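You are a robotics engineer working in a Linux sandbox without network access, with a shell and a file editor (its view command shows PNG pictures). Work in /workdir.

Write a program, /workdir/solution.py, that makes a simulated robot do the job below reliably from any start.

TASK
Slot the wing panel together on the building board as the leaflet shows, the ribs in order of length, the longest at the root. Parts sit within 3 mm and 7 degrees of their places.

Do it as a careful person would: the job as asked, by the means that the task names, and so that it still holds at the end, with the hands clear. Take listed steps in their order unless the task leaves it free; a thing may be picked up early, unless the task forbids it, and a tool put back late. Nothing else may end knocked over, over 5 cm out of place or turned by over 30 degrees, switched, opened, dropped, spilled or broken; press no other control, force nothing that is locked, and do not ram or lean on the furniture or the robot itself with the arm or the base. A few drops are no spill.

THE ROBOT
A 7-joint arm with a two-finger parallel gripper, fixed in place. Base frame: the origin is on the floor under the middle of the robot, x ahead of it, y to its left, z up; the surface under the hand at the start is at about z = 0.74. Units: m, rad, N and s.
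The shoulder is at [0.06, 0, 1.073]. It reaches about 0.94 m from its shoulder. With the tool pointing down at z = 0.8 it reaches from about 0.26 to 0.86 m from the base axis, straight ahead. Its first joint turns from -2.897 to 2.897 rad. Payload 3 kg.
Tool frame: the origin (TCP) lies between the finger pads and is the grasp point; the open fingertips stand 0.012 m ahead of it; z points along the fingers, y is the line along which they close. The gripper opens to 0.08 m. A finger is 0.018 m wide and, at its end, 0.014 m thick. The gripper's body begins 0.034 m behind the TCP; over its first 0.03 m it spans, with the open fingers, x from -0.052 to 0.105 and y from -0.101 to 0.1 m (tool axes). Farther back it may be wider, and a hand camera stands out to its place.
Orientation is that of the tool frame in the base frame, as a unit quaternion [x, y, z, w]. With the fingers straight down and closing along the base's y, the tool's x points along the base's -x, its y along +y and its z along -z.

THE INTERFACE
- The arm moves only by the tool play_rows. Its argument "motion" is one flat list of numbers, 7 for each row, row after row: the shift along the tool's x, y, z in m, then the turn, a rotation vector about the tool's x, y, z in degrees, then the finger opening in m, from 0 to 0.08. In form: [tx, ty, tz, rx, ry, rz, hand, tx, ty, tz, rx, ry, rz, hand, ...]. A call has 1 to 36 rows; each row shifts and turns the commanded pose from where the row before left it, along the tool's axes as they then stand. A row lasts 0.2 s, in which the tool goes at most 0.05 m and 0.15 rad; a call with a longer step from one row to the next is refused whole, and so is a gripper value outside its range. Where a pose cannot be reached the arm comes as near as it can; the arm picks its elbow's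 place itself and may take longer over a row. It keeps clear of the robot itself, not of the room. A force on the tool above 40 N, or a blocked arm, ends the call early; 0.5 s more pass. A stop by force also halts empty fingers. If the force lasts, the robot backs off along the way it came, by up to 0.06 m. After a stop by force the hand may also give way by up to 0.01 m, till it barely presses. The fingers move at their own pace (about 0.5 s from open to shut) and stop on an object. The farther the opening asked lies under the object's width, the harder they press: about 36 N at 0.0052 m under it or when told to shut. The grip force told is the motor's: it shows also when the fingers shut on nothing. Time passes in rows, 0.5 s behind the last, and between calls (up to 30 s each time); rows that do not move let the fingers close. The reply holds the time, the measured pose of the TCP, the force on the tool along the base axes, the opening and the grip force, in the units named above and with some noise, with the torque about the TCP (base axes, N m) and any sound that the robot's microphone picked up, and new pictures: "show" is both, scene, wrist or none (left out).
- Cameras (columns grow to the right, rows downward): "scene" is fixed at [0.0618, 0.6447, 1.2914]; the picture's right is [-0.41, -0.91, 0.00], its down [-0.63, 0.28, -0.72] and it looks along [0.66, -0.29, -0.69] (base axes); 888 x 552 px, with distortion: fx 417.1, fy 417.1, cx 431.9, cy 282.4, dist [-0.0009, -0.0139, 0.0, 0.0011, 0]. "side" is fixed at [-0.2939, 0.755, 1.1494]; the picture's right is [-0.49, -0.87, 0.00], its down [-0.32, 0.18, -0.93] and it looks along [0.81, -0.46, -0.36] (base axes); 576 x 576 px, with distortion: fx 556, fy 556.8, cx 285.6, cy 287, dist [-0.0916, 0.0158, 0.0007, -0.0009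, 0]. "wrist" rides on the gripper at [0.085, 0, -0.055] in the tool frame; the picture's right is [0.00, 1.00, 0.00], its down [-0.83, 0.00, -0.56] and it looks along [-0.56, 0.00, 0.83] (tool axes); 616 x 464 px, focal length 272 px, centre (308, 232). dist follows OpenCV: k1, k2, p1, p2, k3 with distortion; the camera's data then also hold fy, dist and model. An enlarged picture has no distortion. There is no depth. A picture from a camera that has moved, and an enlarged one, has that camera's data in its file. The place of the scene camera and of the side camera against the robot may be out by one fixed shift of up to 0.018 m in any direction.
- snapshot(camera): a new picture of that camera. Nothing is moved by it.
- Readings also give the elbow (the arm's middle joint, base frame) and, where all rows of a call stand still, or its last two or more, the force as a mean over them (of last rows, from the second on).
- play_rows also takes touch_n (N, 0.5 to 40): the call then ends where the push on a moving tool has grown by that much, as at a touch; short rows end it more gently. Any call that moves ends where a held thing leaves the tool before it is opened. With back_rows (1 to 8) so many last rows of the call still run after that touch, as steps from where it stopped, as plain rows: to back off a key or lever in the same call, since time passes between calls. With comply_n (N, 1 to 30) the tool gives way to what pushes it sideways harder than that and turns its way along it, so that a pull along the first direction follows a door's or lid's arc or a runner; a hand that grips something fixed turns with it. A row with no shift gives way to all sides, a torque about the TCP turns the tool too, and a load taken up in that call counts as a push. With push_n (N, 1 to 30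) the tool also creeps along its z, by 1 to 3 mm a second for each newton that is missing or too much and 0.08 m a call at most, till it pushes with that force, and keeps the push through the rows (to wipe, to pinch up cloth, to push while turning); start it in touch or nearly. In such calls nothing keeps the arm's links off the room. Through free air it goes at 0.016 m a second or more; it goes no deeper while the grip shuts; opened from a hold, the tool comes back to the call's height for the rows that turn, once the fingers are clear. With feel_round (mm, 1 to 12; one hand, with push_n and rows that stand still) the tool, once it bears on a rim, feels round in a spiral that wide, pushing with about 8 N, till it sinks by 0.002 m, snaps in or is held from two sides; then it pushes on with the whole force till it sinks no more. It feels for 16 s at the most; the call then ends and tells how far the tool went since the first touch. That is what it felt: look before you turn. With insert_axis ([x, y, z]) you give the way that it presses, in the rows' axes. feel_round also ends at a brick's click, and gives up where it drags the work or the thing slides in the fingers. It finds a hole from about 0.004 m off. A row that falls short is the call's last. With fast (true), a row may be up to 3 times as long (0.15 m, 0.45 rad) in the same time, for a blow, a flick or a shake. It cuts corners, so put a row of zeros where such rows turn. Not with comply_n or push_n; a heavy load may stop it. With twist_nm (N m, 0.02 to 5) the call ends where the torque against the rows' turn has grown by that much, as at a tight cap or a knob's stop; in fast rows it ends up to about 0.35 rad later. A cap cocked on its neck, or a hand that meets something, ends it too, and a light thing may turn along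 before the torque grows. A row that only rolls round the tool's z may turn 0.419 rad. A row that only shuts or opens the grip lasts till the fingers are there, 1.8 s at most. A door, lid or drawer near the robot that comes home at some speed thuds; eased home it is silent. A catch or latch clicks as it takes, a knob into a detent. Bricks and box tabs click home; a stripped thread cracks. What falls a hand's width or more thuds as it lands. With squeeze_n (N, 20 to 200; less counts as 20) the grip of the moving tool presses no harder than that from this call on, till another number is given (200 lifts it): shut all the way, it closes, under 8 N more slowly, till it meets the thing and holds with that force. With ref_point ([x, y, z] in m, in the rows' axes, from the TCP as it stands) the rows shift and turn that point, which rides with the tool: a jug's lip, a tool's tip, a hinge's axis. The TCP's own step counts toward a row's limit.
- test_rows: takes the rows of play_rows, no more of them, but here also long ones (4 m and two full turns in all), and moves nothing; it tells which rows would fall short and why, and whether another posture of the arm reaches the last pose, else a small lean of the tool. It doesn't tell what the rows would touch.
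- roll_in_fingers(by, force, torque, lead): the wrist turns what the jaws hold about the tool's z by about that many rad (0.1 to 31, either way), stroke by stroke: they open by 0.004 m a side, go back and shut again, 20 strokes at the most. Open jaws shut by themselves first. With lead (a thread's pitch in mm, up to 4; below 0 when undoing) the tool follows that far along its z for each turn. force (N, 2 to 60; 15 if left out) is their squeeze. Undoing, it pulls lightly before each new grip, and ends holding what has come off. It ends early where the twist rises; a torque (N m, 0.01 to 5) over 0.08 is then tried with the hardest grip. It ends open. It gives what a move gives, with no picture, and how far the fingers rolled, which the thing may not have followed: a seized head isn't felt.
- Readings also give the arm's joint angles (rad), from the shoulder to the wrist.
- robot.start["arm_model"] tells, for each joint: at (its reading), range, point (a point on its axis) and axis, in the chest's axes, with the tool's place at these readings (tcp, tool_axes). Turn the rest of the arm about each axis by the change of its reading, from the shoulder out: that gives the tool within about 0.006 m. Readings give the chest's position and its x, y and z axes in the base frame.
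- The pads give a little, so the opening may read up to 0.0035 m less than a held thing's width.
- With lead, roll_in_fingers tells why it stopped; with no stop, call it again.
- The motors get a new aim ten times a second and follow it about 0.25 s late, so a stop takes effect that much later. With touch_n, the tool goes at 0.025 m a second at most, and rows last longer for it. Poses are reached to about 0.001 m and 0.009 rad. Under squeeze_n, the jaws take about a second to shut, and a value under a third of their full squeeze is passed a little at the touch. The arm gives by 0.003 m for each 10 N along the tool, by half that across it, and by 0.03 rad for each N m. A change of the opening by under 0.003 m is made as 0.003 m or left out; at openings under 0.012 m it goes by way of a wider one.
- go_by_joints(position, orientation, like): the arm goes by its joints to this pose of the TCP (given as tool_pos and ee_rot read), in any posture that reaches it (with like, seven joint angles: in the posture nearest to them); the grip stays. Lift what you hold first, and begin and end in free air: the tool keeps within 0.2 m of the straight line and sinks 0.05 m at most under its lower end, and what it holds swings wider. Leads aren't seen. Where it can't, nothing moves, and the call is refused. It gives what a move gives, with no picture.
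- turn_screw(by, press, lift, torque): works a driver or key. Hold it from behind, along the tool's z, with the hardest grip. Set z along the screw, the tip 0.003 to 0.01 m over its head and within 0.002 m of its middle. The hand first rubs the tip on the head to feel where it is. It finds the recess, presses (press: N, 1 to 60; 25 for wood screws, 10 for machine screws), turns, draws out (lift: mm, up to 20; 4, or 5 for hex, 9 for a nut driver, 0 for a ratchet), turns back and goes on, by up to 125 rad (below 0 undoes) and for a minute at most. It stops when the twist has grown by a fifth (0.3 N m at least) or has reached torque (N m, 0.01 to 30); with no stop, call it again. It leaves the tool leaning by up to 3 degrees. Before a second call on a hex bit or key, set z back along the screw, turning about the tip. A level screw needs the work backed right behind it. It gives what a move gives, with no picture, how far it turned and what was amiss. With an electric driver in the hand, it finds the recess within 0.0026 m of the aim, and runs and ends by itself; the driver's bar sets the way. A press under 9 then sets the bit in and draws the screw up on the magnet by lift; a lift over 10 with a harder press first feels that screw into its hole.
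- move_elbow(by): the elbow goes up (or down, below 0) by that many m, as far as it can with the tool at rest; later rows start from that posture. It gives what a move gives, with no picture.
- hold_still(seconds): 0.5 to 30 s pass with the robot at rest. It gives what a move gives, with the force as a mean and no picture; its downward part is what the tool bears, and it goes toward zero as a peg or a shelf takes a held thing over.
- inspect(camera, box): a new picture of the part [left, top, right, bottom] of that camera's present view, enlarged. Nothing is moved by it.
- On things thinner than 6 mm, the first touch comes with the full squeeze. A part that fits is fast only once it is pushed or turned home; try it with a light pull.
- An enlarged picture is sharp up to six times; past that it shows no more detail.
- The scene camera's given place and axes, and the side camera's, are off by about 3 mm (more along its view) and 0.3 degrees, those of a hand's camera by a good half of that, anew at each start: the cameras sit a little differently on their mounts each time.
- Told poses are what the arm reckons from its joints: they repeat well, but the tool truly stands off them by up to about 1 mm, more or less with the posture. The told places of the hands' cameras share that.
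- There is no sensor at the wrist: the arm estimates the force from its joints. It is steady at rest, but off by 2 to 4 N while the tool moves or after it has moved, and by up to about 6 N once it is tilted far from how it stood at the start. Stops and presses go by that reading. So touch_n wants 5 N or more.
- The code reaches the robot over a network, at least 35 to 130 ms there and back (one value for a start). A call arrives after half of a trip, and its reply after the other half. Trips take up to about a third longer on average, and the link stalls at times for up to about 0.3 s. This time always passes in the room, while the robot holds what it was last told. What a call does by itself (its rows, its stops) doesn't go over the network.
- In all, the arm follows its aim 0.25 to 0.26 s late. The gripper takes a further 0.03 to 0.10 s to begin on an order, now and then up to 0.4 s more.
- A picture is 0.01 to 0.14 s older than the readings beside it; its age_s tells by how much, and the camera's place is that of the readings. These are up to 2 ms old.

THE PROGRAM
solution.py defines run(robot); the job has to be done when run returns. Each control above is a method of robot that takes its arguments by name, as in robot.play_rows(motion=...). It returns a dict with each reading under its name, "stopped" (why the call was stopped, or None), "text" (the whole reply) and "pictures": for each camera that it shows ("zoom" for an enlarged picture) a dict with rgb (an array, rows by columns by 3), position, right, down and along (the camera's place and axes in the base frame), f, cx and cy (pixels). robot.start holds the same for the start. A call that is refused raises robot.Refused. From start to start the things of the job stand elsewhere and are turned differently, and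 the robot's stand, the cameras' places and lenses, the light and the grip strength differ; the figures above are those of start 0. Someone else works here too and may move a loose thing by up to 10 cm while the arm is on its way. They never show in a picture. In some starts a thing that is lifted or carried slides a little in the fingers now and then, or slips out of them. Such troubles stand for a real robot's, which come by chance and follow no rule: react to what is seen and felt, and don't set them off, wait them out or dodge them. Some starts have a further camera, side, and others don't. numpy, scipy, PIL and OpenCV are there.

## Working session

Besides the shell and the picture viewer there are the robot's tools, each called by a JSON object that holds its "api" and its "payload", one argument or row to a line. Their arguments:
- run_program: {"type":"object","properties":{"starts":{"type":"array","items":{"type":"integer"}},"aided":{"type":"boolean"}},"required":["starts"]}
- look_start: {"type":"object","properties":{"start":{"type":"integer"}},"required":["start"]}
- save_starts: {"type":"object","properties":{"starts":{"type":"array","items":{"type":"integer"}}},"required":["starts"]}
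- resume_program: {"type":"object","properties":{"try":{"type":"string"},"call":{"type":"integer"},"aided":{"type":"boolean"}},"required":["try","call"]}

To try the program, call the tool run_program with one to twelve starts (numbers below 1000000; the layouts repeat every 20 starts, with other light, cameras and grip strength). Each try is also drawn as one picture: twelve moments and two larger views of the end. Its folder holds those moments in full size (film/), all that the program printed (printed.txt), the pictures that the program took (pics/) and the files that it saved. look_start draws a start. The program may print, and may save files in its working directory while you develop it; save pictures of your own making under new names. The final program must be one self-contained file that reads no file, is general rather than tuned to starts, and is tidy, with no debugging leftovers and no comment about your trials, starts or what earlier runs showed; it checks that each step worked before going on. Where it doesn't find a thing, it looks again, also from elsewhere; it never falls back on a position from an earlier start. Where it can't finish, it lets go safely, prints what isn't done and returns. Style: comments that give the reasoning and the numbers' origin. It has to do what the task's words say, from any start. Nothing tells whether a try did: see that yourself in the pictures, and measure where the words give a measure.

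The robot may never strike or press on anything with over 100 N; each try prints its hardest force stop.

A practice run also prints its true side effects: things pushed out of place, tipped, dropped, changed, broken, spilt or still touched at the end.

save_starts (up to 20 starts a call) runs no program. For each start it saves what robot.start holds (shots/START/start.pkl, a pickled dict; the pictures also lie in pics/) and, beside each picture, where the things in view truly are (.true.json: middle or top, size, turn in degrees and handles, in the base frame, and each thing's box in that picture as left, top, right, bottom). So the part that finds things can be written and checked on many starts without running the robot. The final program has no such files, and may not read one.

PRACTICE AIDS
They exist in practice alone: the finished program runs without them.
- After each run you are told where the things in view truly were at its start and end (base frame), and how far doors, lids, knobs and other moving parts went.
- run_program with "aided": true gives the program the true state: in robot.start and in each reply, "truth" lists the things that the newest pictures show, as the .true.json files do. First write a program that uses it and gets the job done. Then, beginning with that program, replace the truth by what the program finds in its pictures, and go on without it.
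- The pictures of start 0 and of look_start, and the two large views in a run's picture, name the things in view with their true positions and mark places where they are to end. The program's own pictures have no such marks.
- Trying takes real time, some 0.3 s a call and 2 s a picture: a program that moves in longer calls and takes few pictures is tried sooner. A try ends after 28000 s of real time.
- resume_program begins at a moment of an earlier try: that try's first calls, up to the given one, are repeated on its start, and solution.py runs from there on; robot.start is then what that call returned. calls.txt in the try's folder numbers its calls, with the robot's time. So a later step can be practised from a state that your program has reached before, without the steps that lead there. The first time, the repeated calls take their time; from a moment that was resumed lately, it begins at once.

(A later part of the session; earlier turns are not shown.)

View /tmp/m_scene0.png

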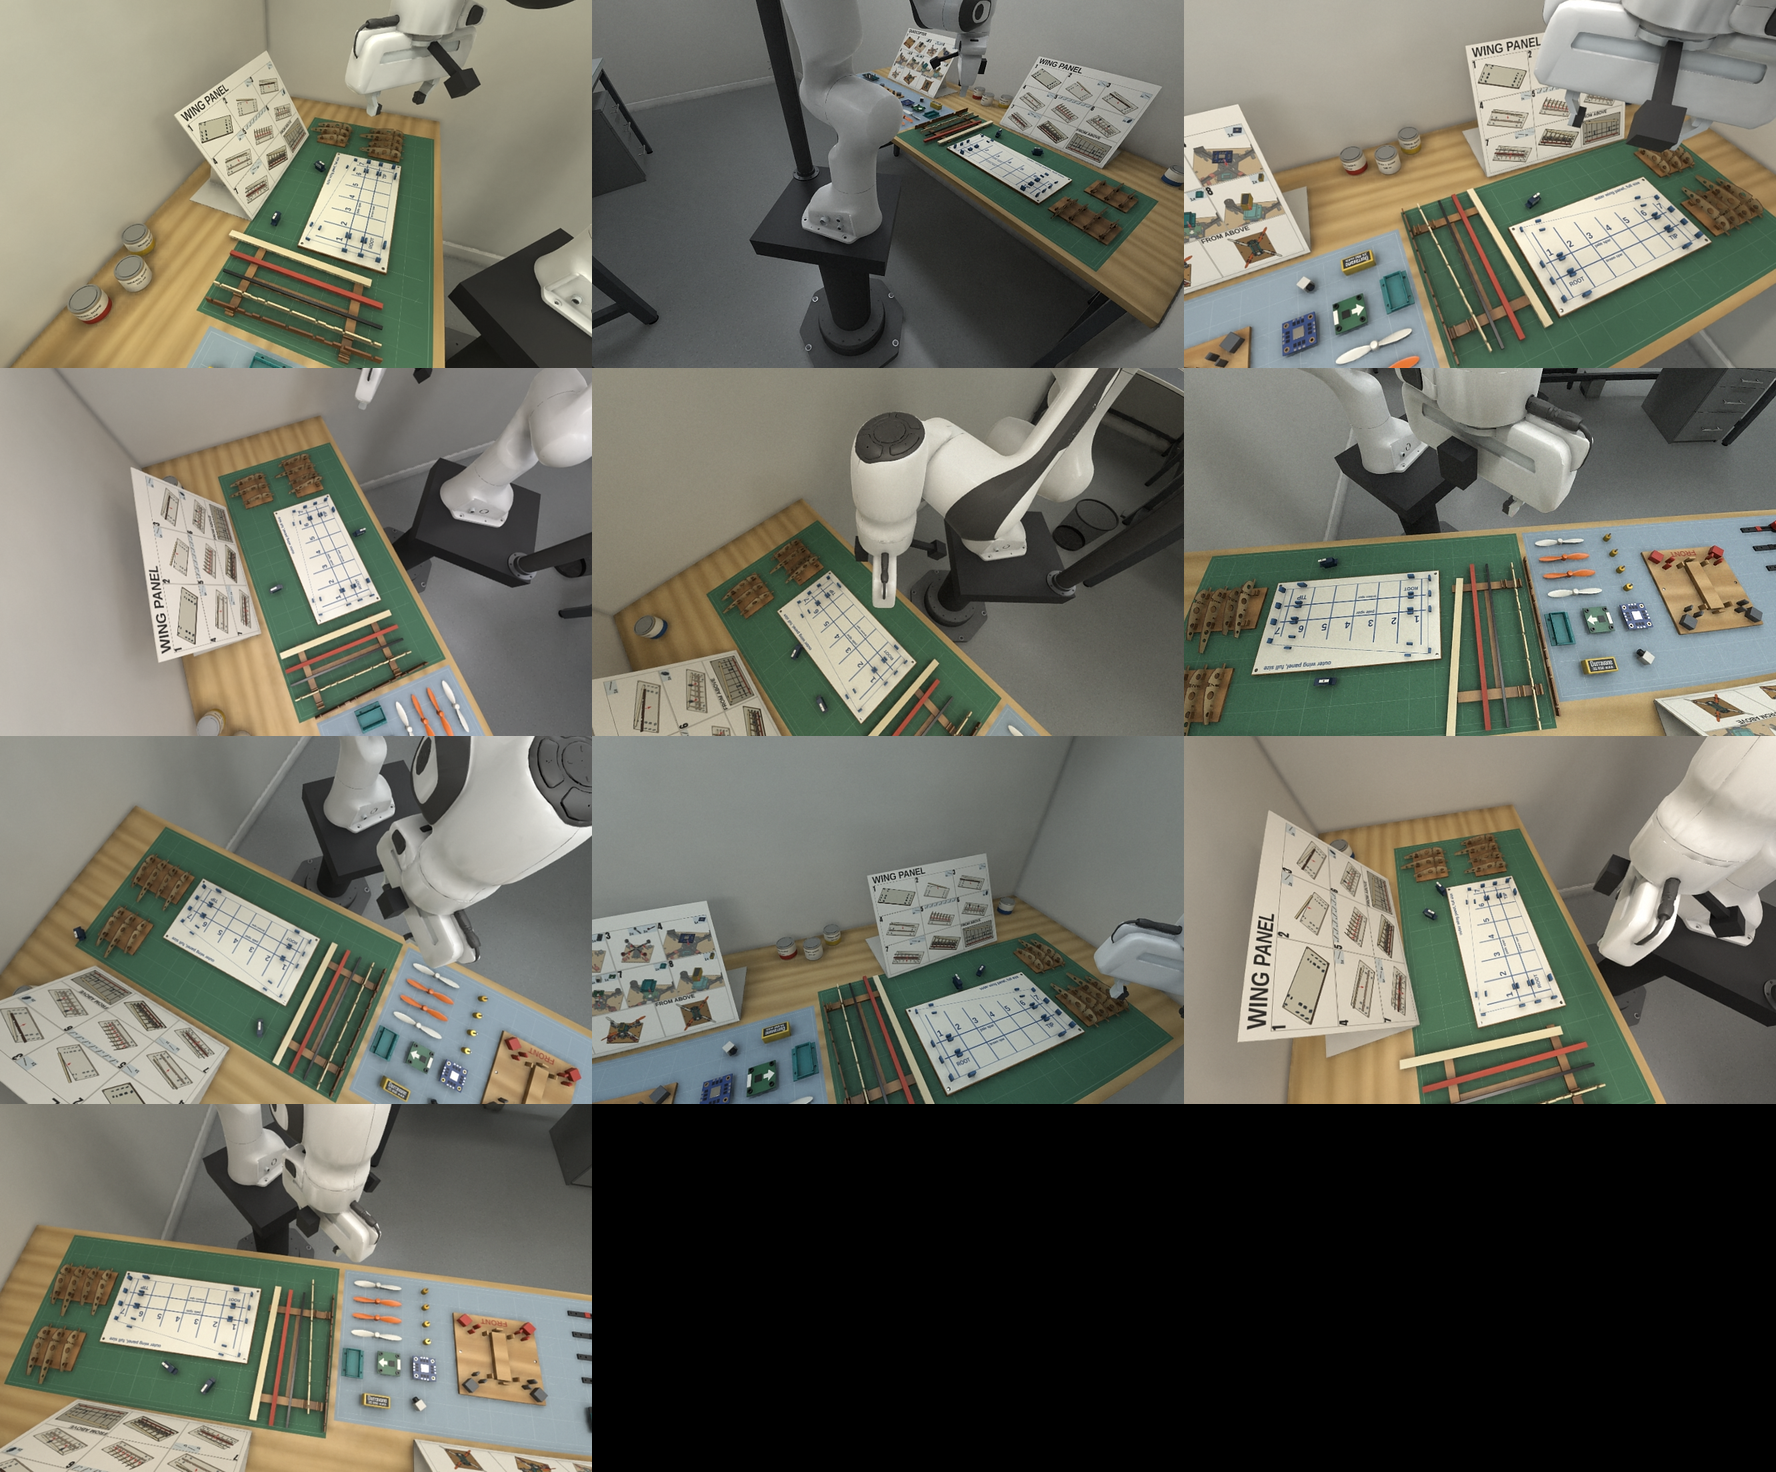

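View /tmp/m_scene1.png

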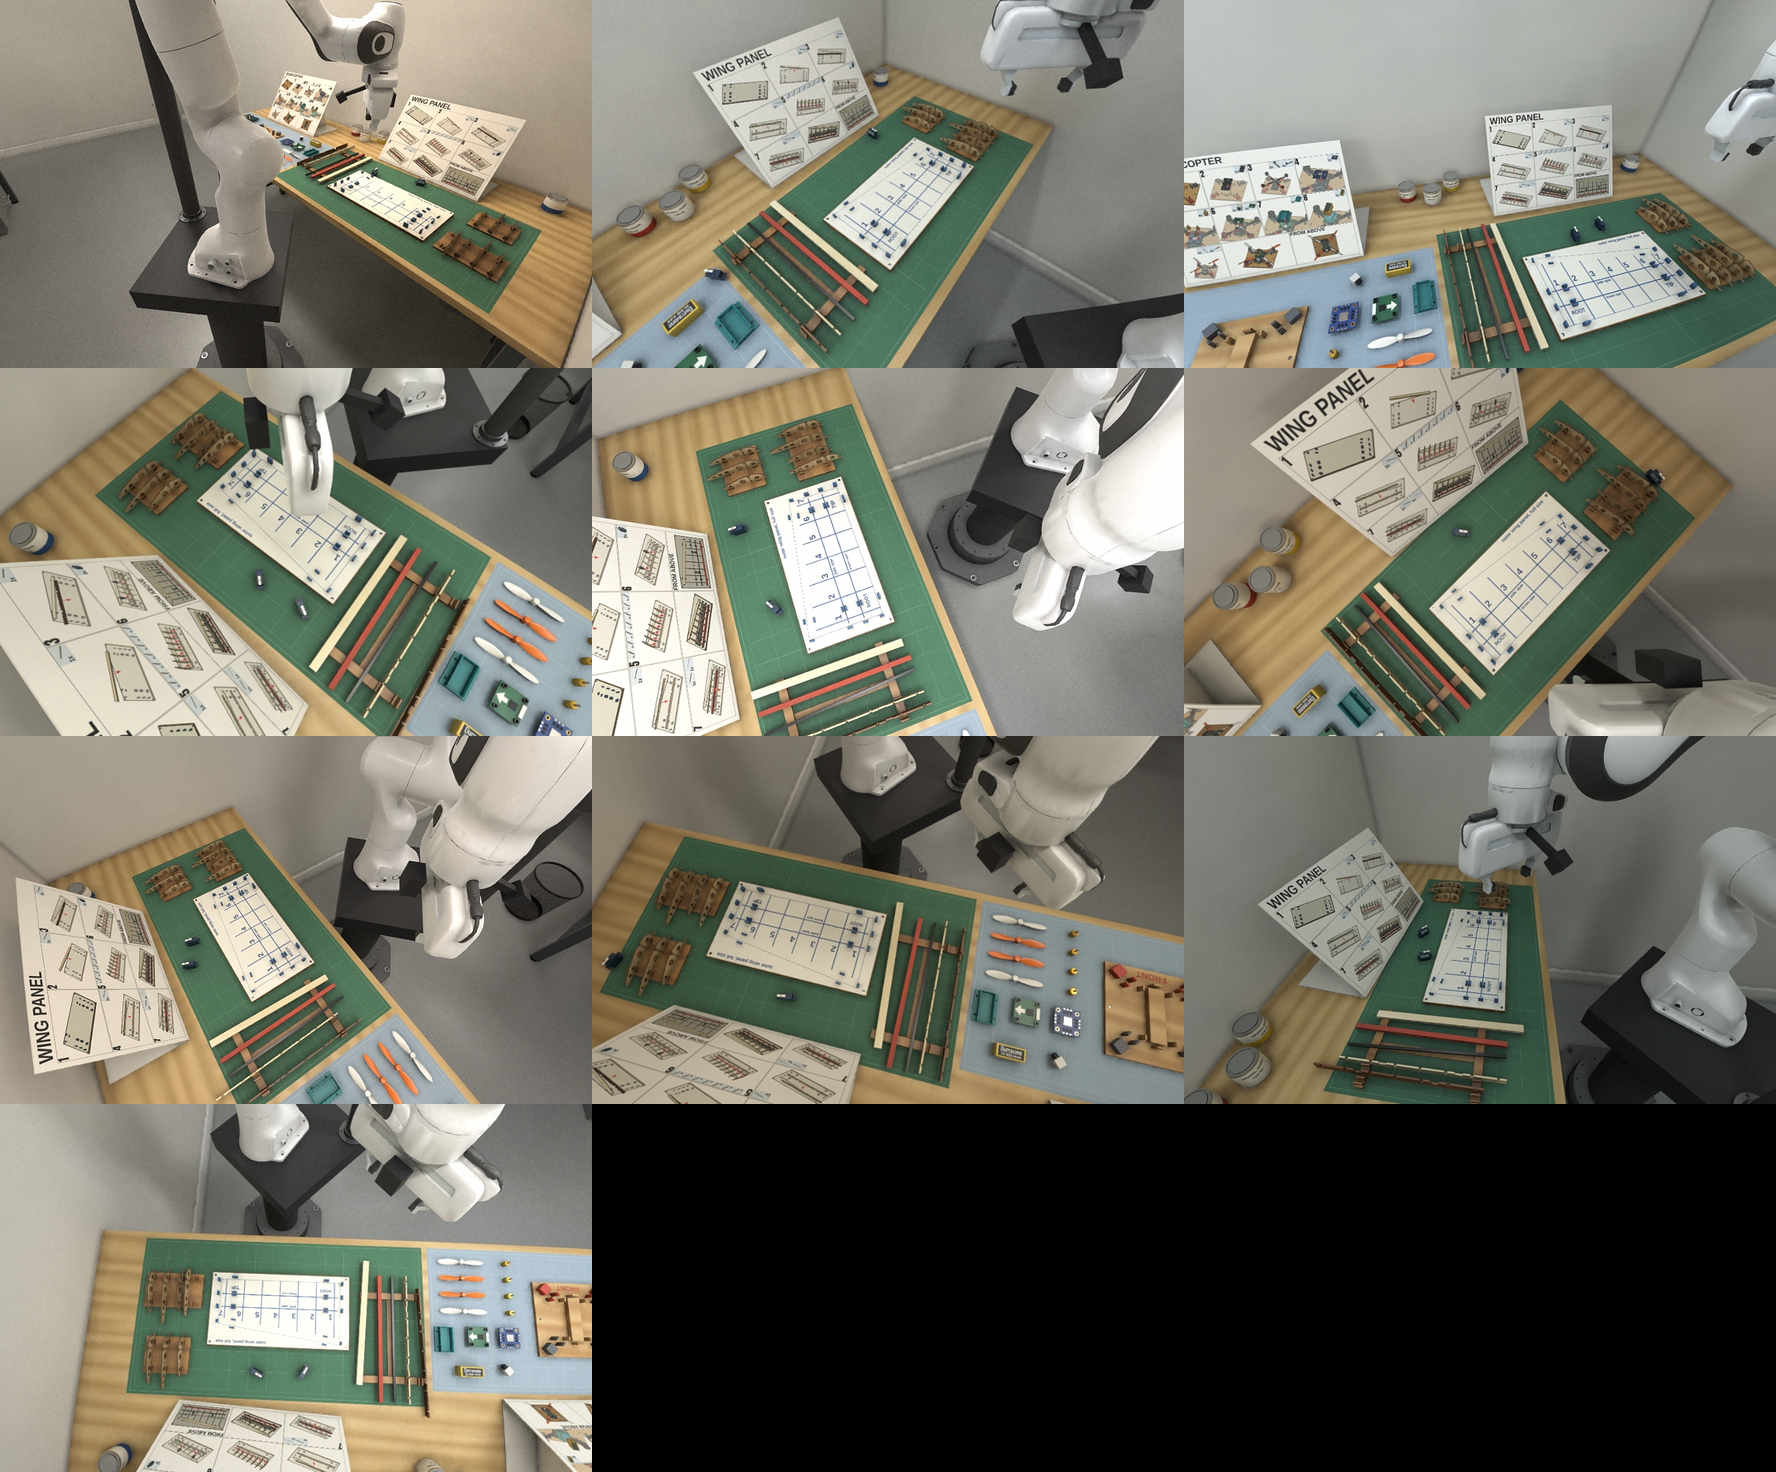

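{"api": "look_start", "payload": {
  "start": 12
}}

```text
clock: 0.0
tool_pos: [0.4754, -0.0574, 1.0739]
ee_rot: [0.0, 1.0, 0.0, 0.0]
force: [0.0, 0.0, 0.0]
torque: [0.0, 0.0, 0.0]
grip_width: 0.08
gripper_force: 0.0
joint angles: [-0.115, -0.389, -0.021, 2.471, -0.009, 1.059, -0.129]
elbow: [0.0158, 0.003, 1.397]
chest position: [0.0, -0.0, 1.0729]
chest axes: [[1.0, 0.0, 0.0], [0.0, 1.0, 0.0], [0.0, 0.0, 1.0]]
pictures: runs/002_start12/pics/000_scene.png, runs/002_start12/pics/000_wrist.png, runs/002_start12/pics/000_side.png
```

```bash
mkdir -p /workdir/dev; cd /workdir; cat > dev/explib.py <<'EOF'
import numpy as np, pickle, json
from scipy.spatial.transform import Rotation as Rot
from PIL import Image
CAM_P=np.array([0.085,0,-0.055])
def Rz(a): return Rot.from_euler('z',a,degrees=True).as_matrix()
DOWN=np.diag([-1.,1,-1])
def toolR(yaw,pitch=0,roll=0):
    return Rz(yaw)@DOWN@Rot.from_euler('y',pitch,degrees=True).as_matrix()@Rot.from_euler('x',roll,degrees=True).as_matrix()
class Arm:
    def __init__(s,robot):
        s.r=robot; s.last=robot.start; s.grip=0.08; s.n=0; s.log=[]
    @property
    def p(s): return np.array(s.last['tool_pos'])
    @property
    def R(s): return Rot.from_quat(s.last['ee_rot']).as_matrix()
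    def rows(s,p,R,grip,step=0.04,ang=0.13):
        p0,R0=s.p,s.R
        rv=Rot.from_matrix(R0.T@R).as_rotvec()
        n=max(1,int(np.ceil(max(np.linalg.norm(p-p0)/step,np.linalg.norm(rv)/ang))))
        out=[];Rc=R0
        for i in range(n):
            out.append(list(Rc.T@((p-p0)/n))+list(np.degrees(rv/n))+[grip])
            Rc=Rc@Rot.from_rotvec(rv/n).as_matrix()
        return out
    def go(s,p,R=None,grip=None,step=0.04,**kw):
        p=np.array(p,float)
        if R is None: R=s.R
        if grip is not None: s.grip=grip
        rows=s.rows(p,R,s.grip,step)
        for i in range(0,len(rows),36):
            s.last=s.r.play_rows(motion=[float(v) for r in rows[i:i+36] for v in r],**kw)
        print('go',np.round(p,4),'->',s.last['tool_pos'],s.last['stopped'],s.last['force'],np.round(s.last['joint angles'],2))
        return s.last
    def save(s,name,pic):
        Image.fromarray(pic['rgb']).save(name+'.png')
        d={k:(v.tolist() if hasattr(v,'tolist') else v) for k,v in pic.items() if k!='rgb'}
        d['tool_pos']=s.last['tool_pos'];d['ee_rot']=s.last['ee_rot']
        json.dump(d,open(name+'.json','w'))
    def snap(s,name,cam='wrist'):
        r=s.r.snapshot(camera=cam); s.save(name,r['pictures'][cam]); return r['pictures'][cam]
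    def zoom(s,name,box,cam='wrist'):
        r=s.r.inspect(camera=cam,box=[int(b) for b in box]); s.save(name,r['pictures']['zoom']); return r['pictures']['zoom']
EOF
cat > dev/e1.py <<'EOF'
def run(robot):
    a=Arm(robot)
    a.go([0.60,0.083,1.0],toolR(0,-22))
    p=a.snap('leaf')
    print(a.last['text'])
    a.zoom('leaf_all',[100,80,516,392])
    a.go([0.48,0.08,0.98],toolR(0,30))
    a.snap('board')
    a.zoom('board_z',[154,116,462,348])
    a.go([0.50,0.38,0.98],toolR(0,30))
    a.snap('strips')
    a.go([0.50,-0.21,0.98],toolR(0,30))
    a.snap('ribs')
EOF
cat dev/explib.py dev/e1.py > solution.py
```

```text
(no output)
```

{"api": "run_program", "payload": {
  "starts": [12],
  "aided": true
}}

```text
start 12: the program ran to its end; ended at 12 s after 10 calls; force stops 0; side effects: none; picture: runs/003_start12/film.png
truly, at the start (base frame, m): main spar middle [0.523, 0.457, 0.757], turned 0.0 degrees; low spar middle [0.526, 0.419, 0.755], turned -2.0 degrees; trailing edge middle [0.523, 0.314, 0.752], turned 0.0 degrees; leading edge middle [0.526, 0.346, 0.753], turned -1.0 degrees; carbon spar middle [0.523, 0.39, 0.751], turned 0.0 degrees; wing rib middle [0.437, -0.23, 0.759], turned 0.0 degrees; wing rib middle [0.609, -0.21, 0.759], turned 0.0 degrees; wing rib middle [0.43, -0.15, 0.759], turned 0.0 degrees; wing rib middle [0.602, -0.25, 0.759], turned 0.0 degrees; wing rib middle [0.423, -0.27, 0.759], turned 0.0 degrees; wing rib middle [0.42, -0.19, 0.759], turned 0.0 degrees; wing rib middle [0.591, -0.17, 0.759], turned 0.0 degrees; wing servo middle [0.594, 0.099, 0.755], turned -100.0 degrees; wing servo middle [0.611, 0.006, 0.755], turned -93.0 degrees; wing leaflet middle [0.818, 0.083, 0.873], turned -91.0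 degrees
truly, at the end (base frame, m): main spar middle [0.523, 0.457, 0.757], turned 0.0 degrees; low spar middle [0.526, 0.419, 0.755], turned -2.0 degrees; trailing edge middle [0.523, 0.314, 0.752], turned 0.0 degrees; leading edge middle [0.526, 0.346, 0.753], turned -1.0 degrees; carbon spar middle [0.523, 0.39, 0.751], turned 0.0 degrees; wing rib middle [0.437, -0.23, 0.759], turned 0.0 degrees; wing rib middle [0.609, -0.21, 0.759], turned 0.0 degrees; wing rib middle [0.43, -0.15, 0.759], turned 0.0 degrees; wing rib middle [0.602, -0.25, 0.759], turned 0.0 degrees; wing rib middle [0.423, -0.27, 0.759], turned 0.0 degrees; wing rib middle [0.42, -0.19, 0.759], turned 0.0 degrees; wing rib middle [0.591, -0.17, 0.759], turned 0.0 degrees; wing servo middle [0.594, 0.099, 0.755], turned -100.0 degrees; wing servo middle [0.611, 0.006, 0.755], turned -93.0 degrees; blue paint tin middle [0.848, -0.3, 0.767], turned 126.0 degrees
go [0.6   0.083 1.   ] -> [0.5997, 0.0833, 0.9994] None [-0.6, -0.6, 1.4] [-0.04 -0.04  0.19  2.45 -0.15  0.36  0.29]
clock: 1.8
tool_pos: [0.5997, 0.0833, 0.9994]
ee_rot: [0.003, 0.982, -0.001, 0.188]
force: [-0.6, -0.6, 1.4]
torque: [0.31, 0.05, 0.13]
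grip_width: 0.08
gripper_force: 0.1
joint angles: [-0.038, -0.035, 0.188, 2.447, -0.152, 0.36, 0.29]
elbow: [0.1301, 0.013, 1.3919]
joints allow a turn about the tool's z of: [1.745, -3.84]
chest position: [0.0, -0.0, 1.0729]
chest axes: [[1.0, 0.0, 0.0], [0.0, 1.0, 0.0], [0.0, 0.0, 1.0]]
go [0.48 0.08 0.98] -> [0.4806, 0.0789, 0.9806] None [1.4, 0.1, 0.5] [-0.02  0.06  0.17  2.19  0.07  1.4   0.12]
go [0.5  0.38 0.98] -> [0.4992, 0.3802, 0.9787] None [1.1, -0.9, -0.6] [0.31 0.48 0.37 1.66 0.15 1.46 0.62]
go [ 0.5  -0.21  0.98] -> [0.4988, -0.2101, 0.9766] None [1.8, -0.3, 0.6] [-0.28  0.22 -0.1   2.   -0.16  1.42 -0.32]
```

```bash
cd /workdir; ls -R runs/003_start12; cat runs/003_start12/calls.txt; cat runs/003_start12/leaf_all.json
```

```text
runs/003_start12:
board.json
board.png
board_z.json
board_z.png
calls.txt
film
film.png
leaf.json
leaf.png
leaf_all.json
leaf_all.png
pics
printed.txt
ribs.json
ribs.png
solution.py
strips.json
strips.png

runs/003_start12/film:
00_0s.png
01_0s.png
02_0s.png
03_7s.png
04_7s.png
05_7s.png
06_7s.png
07_7s.png
08_7s.png
09_12s.png
10_12s.png
11_12s.png

runs/003_start12/pics:
000_scene.json
000_scene.png
000_side.json
000_side.png
000_wrist.json
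000_wrist.png
002_wrist.json
002_wrist.png
003_zoom.json
003_zoom.png
005_wrist.json
005_wrist.png
006_zoom.json
006_zoom.png
009_wrist.json
009_wrist.png
011_wrist.json
011_wrist.png
1 1.8 s play_rows
2 1.9 s snapshot
3 2.2 s inspect
4 4.5 s play_rows
5 4.7 s snapshot
6 5.0 s inspect
7 7.3 s play_rows
8 7.5 s snapshot
9 11.4 s play_rows
10 11.6 s snapshot
{"position": [0.5006, 0.0847, 1.0205], "right": [0.0037, 1.0, -0.002], "down": [0.5585, -0.0004, 0.8295], "along": [0.8295, -0.0042, -0.5585], "f": 402.6, "cx": 308.0, "cy": 226.1, "age_s": 0.049, "tool_pos": [0.5997, 0.0833, 0.9994], "ee_rot": [0.003, 0.982, -0.001, 0.188]}
```

View /workdir/runs/003_start12/film.png

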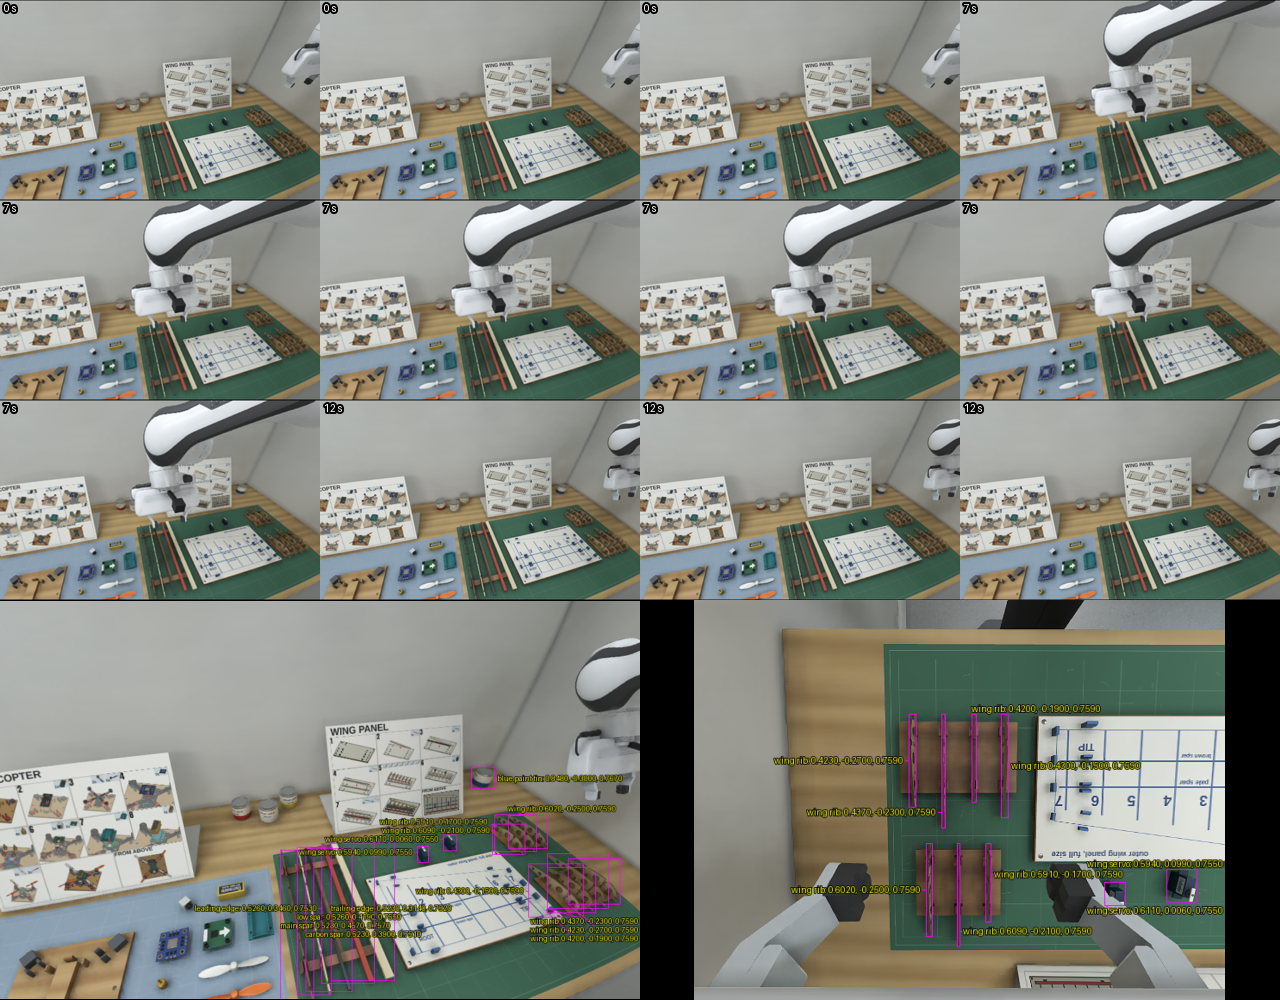

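```bash
cd /workdir/runs/003_start12; python3 -c "
from PIL import Image
im=Image.open('leaf_all.png').rotate(180); im.resize((im.width*2,im.height*2),Image.LANCZOS).save('/tmp/a.png')
W=Image.new('RGB',(1232,928))
for i,n in enumerate(['board','board_z','strips','ribs']): W.paste(Image.open(n+'.png'),((i%2)*616,(i//2)*464))
W.save('/tmp/b.png')
"
```

```text
(no output)
```

View /tmp/a.png

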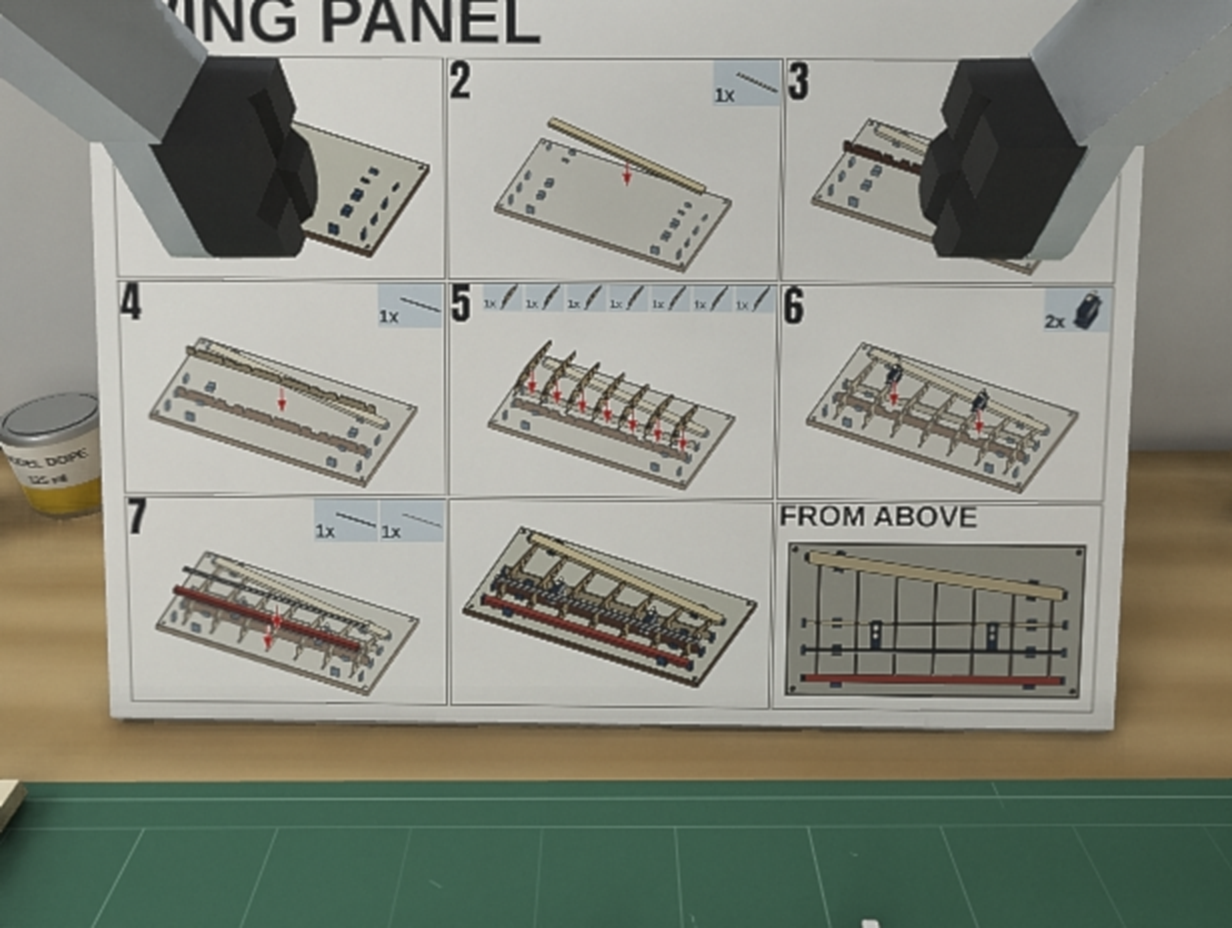

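View /tmp/b.png

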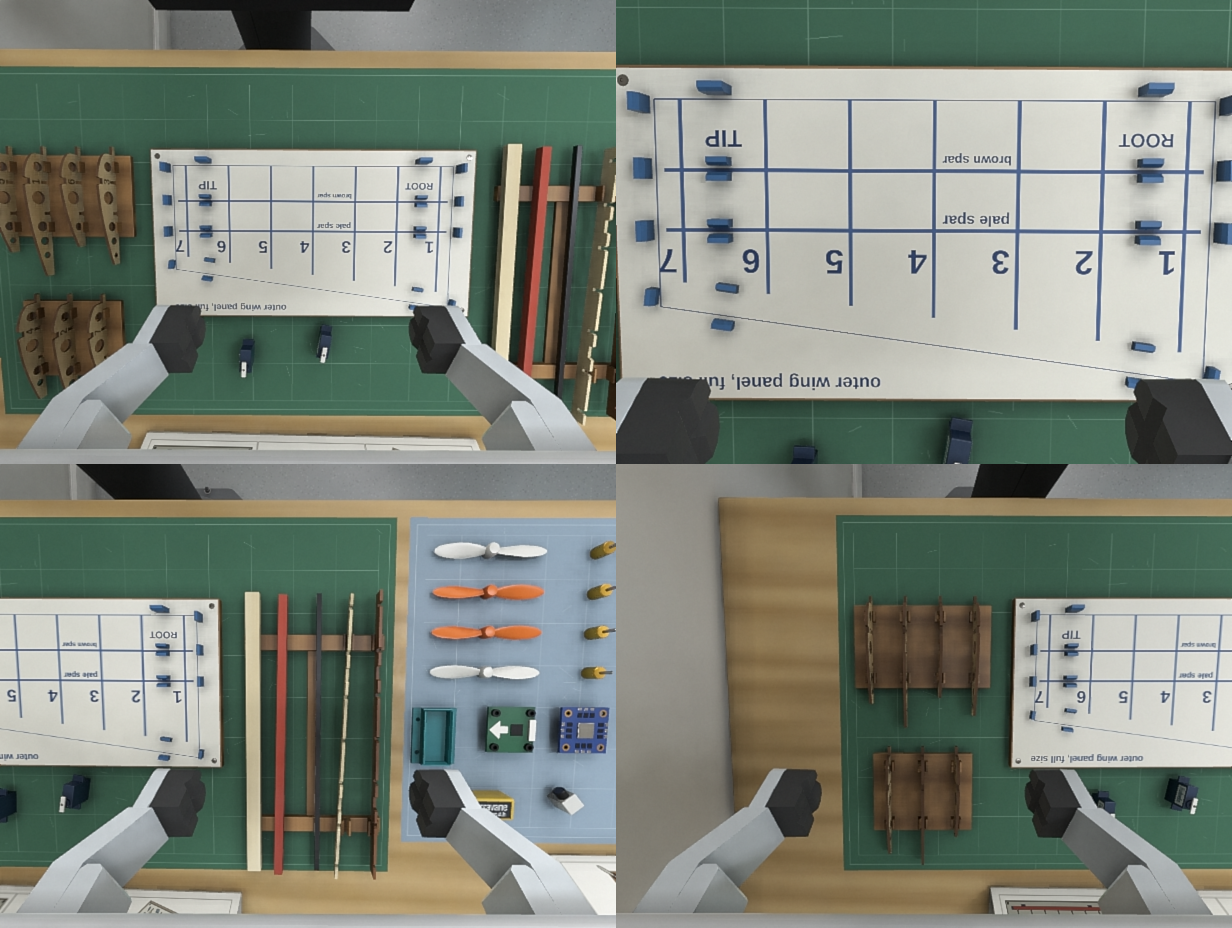

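```bash
cd /workdir; cat >> dev/explib.py <<'EOF'
def proj(pic,P):
    d=np.asarray(P,float)-pic['position']
    z=d@pic['along']
    return np.stack([pic['cx']+pic['f']*(d@pic['right'])/z,pic['cy']+pic['f']*(d@pic['down'])/z],-1)
def lookat(a,target,dist,yaw,elev,**kw):
    # camera axis through target; elev: degrees from straight down (towards the yaw direction)
    R=toolR(yaw,34.1-elev)
    al=R@np.array([-0.5606,0,0.8281])
    c=np.array(target)-al*dist
    return a.go(c-R@CAM_P,R,**kw)
def zoomat(a,name,pic,P,half):
    u,v=proj(pic,P)
    u=np.clip(u,half,616-half); v=np.clip(v,half*.753,464-half*.753)
    return a.zoom(name,[u-half,v-half*.753,u+half,v+half*.753])
EOF
cat > dev/e1.py <<'EOF'
def run(robot):
    a=Arm(robot)
    a.go([0.62,0.083,1.04],toolR(0,-22))
    p=a.snap('leaf')
    Image.fromarray(p['rgb']).save('l.png')
    # panels
    for i,(u,v) in enumerate([(u,v) for v in (255,185,120) for u in (420,308,196)]):
        a.zoom('pan%d'%i,[u-64,v-48,u+64,v+48])
    lookat(a,[0.60,0.05,0.76],0.2,0,0); p=a.snap('sv0')
    zoomat(a,'sv0a',p,[0.594,0.099,0.76],52)
    zoomat(a,'sv0b',p,[0.611,0.006,0.76],52)
    lookat(a,[0.60,0.05,0.76],0.22,0,50); p=a.snap('sv1')
    zoomat(a,'sv1a',p,[0.594,0.099,0.755],52)
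    zoomat(a,'sv1b',p,[0.611,0.006,0.755],52)
    a.go(a.p+[0,0,.08])
    lookat(a,[0.43,-0.15,0.76],0.24,-90,58); p=a.snap('rb0')
    zoomat(a,'rb0a',p,[0.43,-0.15,0.76],100)
    zoomat(a,'rb0b',p,[0.591,-0.17,0.76],100)
    lookat(a,[0.591,-0.17,0.76],0.24,-90,58); p=a.snap('rb1')
    zoomat(a,'rb1a',p,[0.591,-0.17,0.76],80)
    lookat(a,[0.523,0.457,0.76],0.3,-90,55); p=a.snap('sp0')
    zoomat(a,'sp0a',p,[0.44,0.457,0.76],90)
    zoomat(a,'sp0b',p,[0.60,0.457,0.76],90)
    lookat(a,[0.45,0.22,0.75],0.22,-90,45); p=a.snap('bd0')
    zoomat(a,'bd0a',p,[0.42,0.22,0.75],80)
    zoomat(a,'bd0b',p,[0.50,0.22,0.75],80)
    lookat(a,[0.45,0.22,0.75],0.22,0,50); p=a.snap('bd1')
    zoomat(a,'bd1a',p,[0.42,0.22,0.75],80)
    zoomat(a,'bd1b',p,[0.50,0.22,0.75],80)
EOF
cat dev/explib.py dev/e1.py > solution.py
```

```text
(no output)
```

{"api": "run_program", "payload": {
  "starts": [12]
}}

```text
start 12: the program ran to its end; ended at 33 s after 39 calls; force stops 0; side effects: none; picture: runs/004_start12/film.png
truly, at the start (base frame, m): main spar middle [0.523, 0.457, 0.757], turned 0.0 degrees; low spar middle [0.526, 0.419, 0.755], turned -2.0 degrees; trailing edge middle [0.523, 0.314, 0.752], turned 0.0 degrees; leading edge middle [0.526, 0.346, 0.753], turned -1.0 degrees; carbon spar middle [0.523, 0.39, 0.751], turned 0.0 degrees; wing rib middle [0.437, -0.23, 0.759], turned 0.0 degrees; wing rib middle [0.609, -0.21, 0.759], turned 0.0 degrees; wing rib middle [0.43, -0.15, 0.759], turned 0.0 degrees; wing rib middle [0.602, -0.25, 0.759], turned 0.0 degrees; wing rib middle [0.423, -0.27, 0.759], turned 0.0 degrees; wing rib middle [0.42, -0.19, 0.759], turned 0.0 degrees; wing rib middle [0.591, -0.17, 0.759], turned 0.0 degrees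; wing servo middle [0.594, 0.099, 0.755], turned -100.0 degrees; wing servo middle [0.611, 0.006, 0.755], turned -93.0 degrees; wing leaflet middle [0.818, 0.083, 0.873], turned -91.0 degrees
truly, at the end (base frame, m): main spar middle [0.523, 0.457, 0.757], turned 0.0 degrees; low spar middle [0.526, 0.419, 0.755], turned -2.0 degrees; trailing edge middle [0.523, 0.314, 0.752], turned 0.0 degrees; leading edge middle [0.526, 0.346, 0.753], turned -1.0 degrees; carbon spar middle [0.523, 0.39, 0.751], turned 0.0 degrees; wing rib middle [0.437, -0.23, 0.759], turned 0.0 degrees; wing rib middle [0.609, -0.21, 0.759], turned 0.0 degrees; wing rib middle [0.43, -0.15, 0.759], turned 0.0 degrees; wing rib middle [0.602, -0.25, 0.759], turned 0.0 degrees; wing rib middle [0.423, -0.27, 0.759], turned 0.0 degrees; wing rib middle [0.42, -0.19, 0.759], turned 0.0 degrees; wing rib middle [0.591, -0.17, 0.759], turned 0.0 degrees; wing servo middle [0.594, 0.099, 0.755], turned -100.0 degrees; wing servo middle [0.611, 0.006, 0.755], turned -93.0 degrees; battery deck middle [0.523, 0.53, 0.748], turned -90.0 degrees; orange propeller middle [0.4, 0.585, 0.747], turned -90.0 degrees
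go [0.62  0.083 1.04 ] -> [0.6207, 0.0826, 1.04] None [-0.8, -0.7, 1.0] [-0.03 -0.05  0.18  2.35 -0.11  0.47  0.24]
go [0.6396 0.05   0.8668] -> [0.6389, 0.0498, 0.8671] None [0.4, -0.4, 0.9] [-0.03  0.72  0.13  1.51 -0.04  1.52  0.11]
go [0.5283 0.05   0.8718] -> [0.5285, 0.0501, 0.8717] None [-0.9, -0.5, -0.3] [ 0.    0.12  0.07  2.66 -0.22  0.09  0.28]
go [0.5285 0.0501 0.9517] -> [0.5272, 0.05, 0.9508] None [-0.7, -0.2, 0.3] [-0.01 -0.12  0.12  2.67 -0.03  0.31  0.14]
go [ 0.43   -0.0465  0.8713] -> [0.4303, -0.0466, 0.8721] None [0.6, 1.1, 0.0] [-1.16 -0.18  1.16  2.79 -0.56  0.49  2.06]
go [ 0.591  -0.0665  0.8713] -> [0.5913, -0.0668, 0.8715] None [-0.2, -0.3, 1.1] [-2.26 -0.48  2.23  2.29 -0.09  0.56  1.68]
go [0.523  0.6037 0.911 ] -> [0.5262, 0.5486, 0.9081] None [-1.7, -0.2, 0.8] [-1.68 -1.62  1.35  0.9   1.42  1.9   2.07]
go [0.45   0.2817 0.8676] -> [0.4514, 0.2829, 0.8684] None [-0.6, 0.8, 0.4] [-1.04 -1.44  1.62  2.26  1.31  1.42  1.43]
go [0.3783 0.22   0.8618] -> [0.3782, 0.2199, 0.8621] None [-0.2, -0.7, 2.6] [-0.72 -0.74  1.71  2.76  1.39  0.49 -0.24]
```

```bash
cd /workdir; cat > dev/mont.py <<'EOF'
import sys
from PIL import Image, ImageDraw
def mont(files,out,cols=2,rot=0,scale=1.0):
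    ims=[Image.open(f).convert('RGB') for f in files]
    if rot: ims=[i.rotate(rot) for i in ims]
    if scale!=1: ims=[i.resize((int(i.width*scale),int(i.height*scale)),Image.LANCZOS) for i in ims]
    w=max(i.width for i in ims);h=max(i.height for i in ims)
    W=Image.new('RGB',(w*cols,h*((len(ims)+cols-1)//cols)))
    for k,(i,f) in enumerate(zip(ims,files)):
        W.paste(i,((k%cols)*w,(k//cols)*h)); ImageDraw.Draw(W).text(((k%cols)*w+3,(k//cols)*h+3),f.split('/')[-1],fill=(255,255,0))
    W.save(out)
if __name__=='__main__':
    mont(sys.argv[5:],sys.argv[1],int(sys.argv[2]),int(sys.argv[3]),float(sys.argv[4]))
EOF
cd runs/004_start12; python3 ../../dev/mont.py /tmp/a.png 3 180 1 pan{6,7,8,3,4,5,0,1,2}.png;  python3 ../../dev/mont.py /tmp/b.png 3 180 1 sv0a.png sv0b.png sv1a.png sv1b.png rb0a.png rb1a.png
```

```text
(no output)
```

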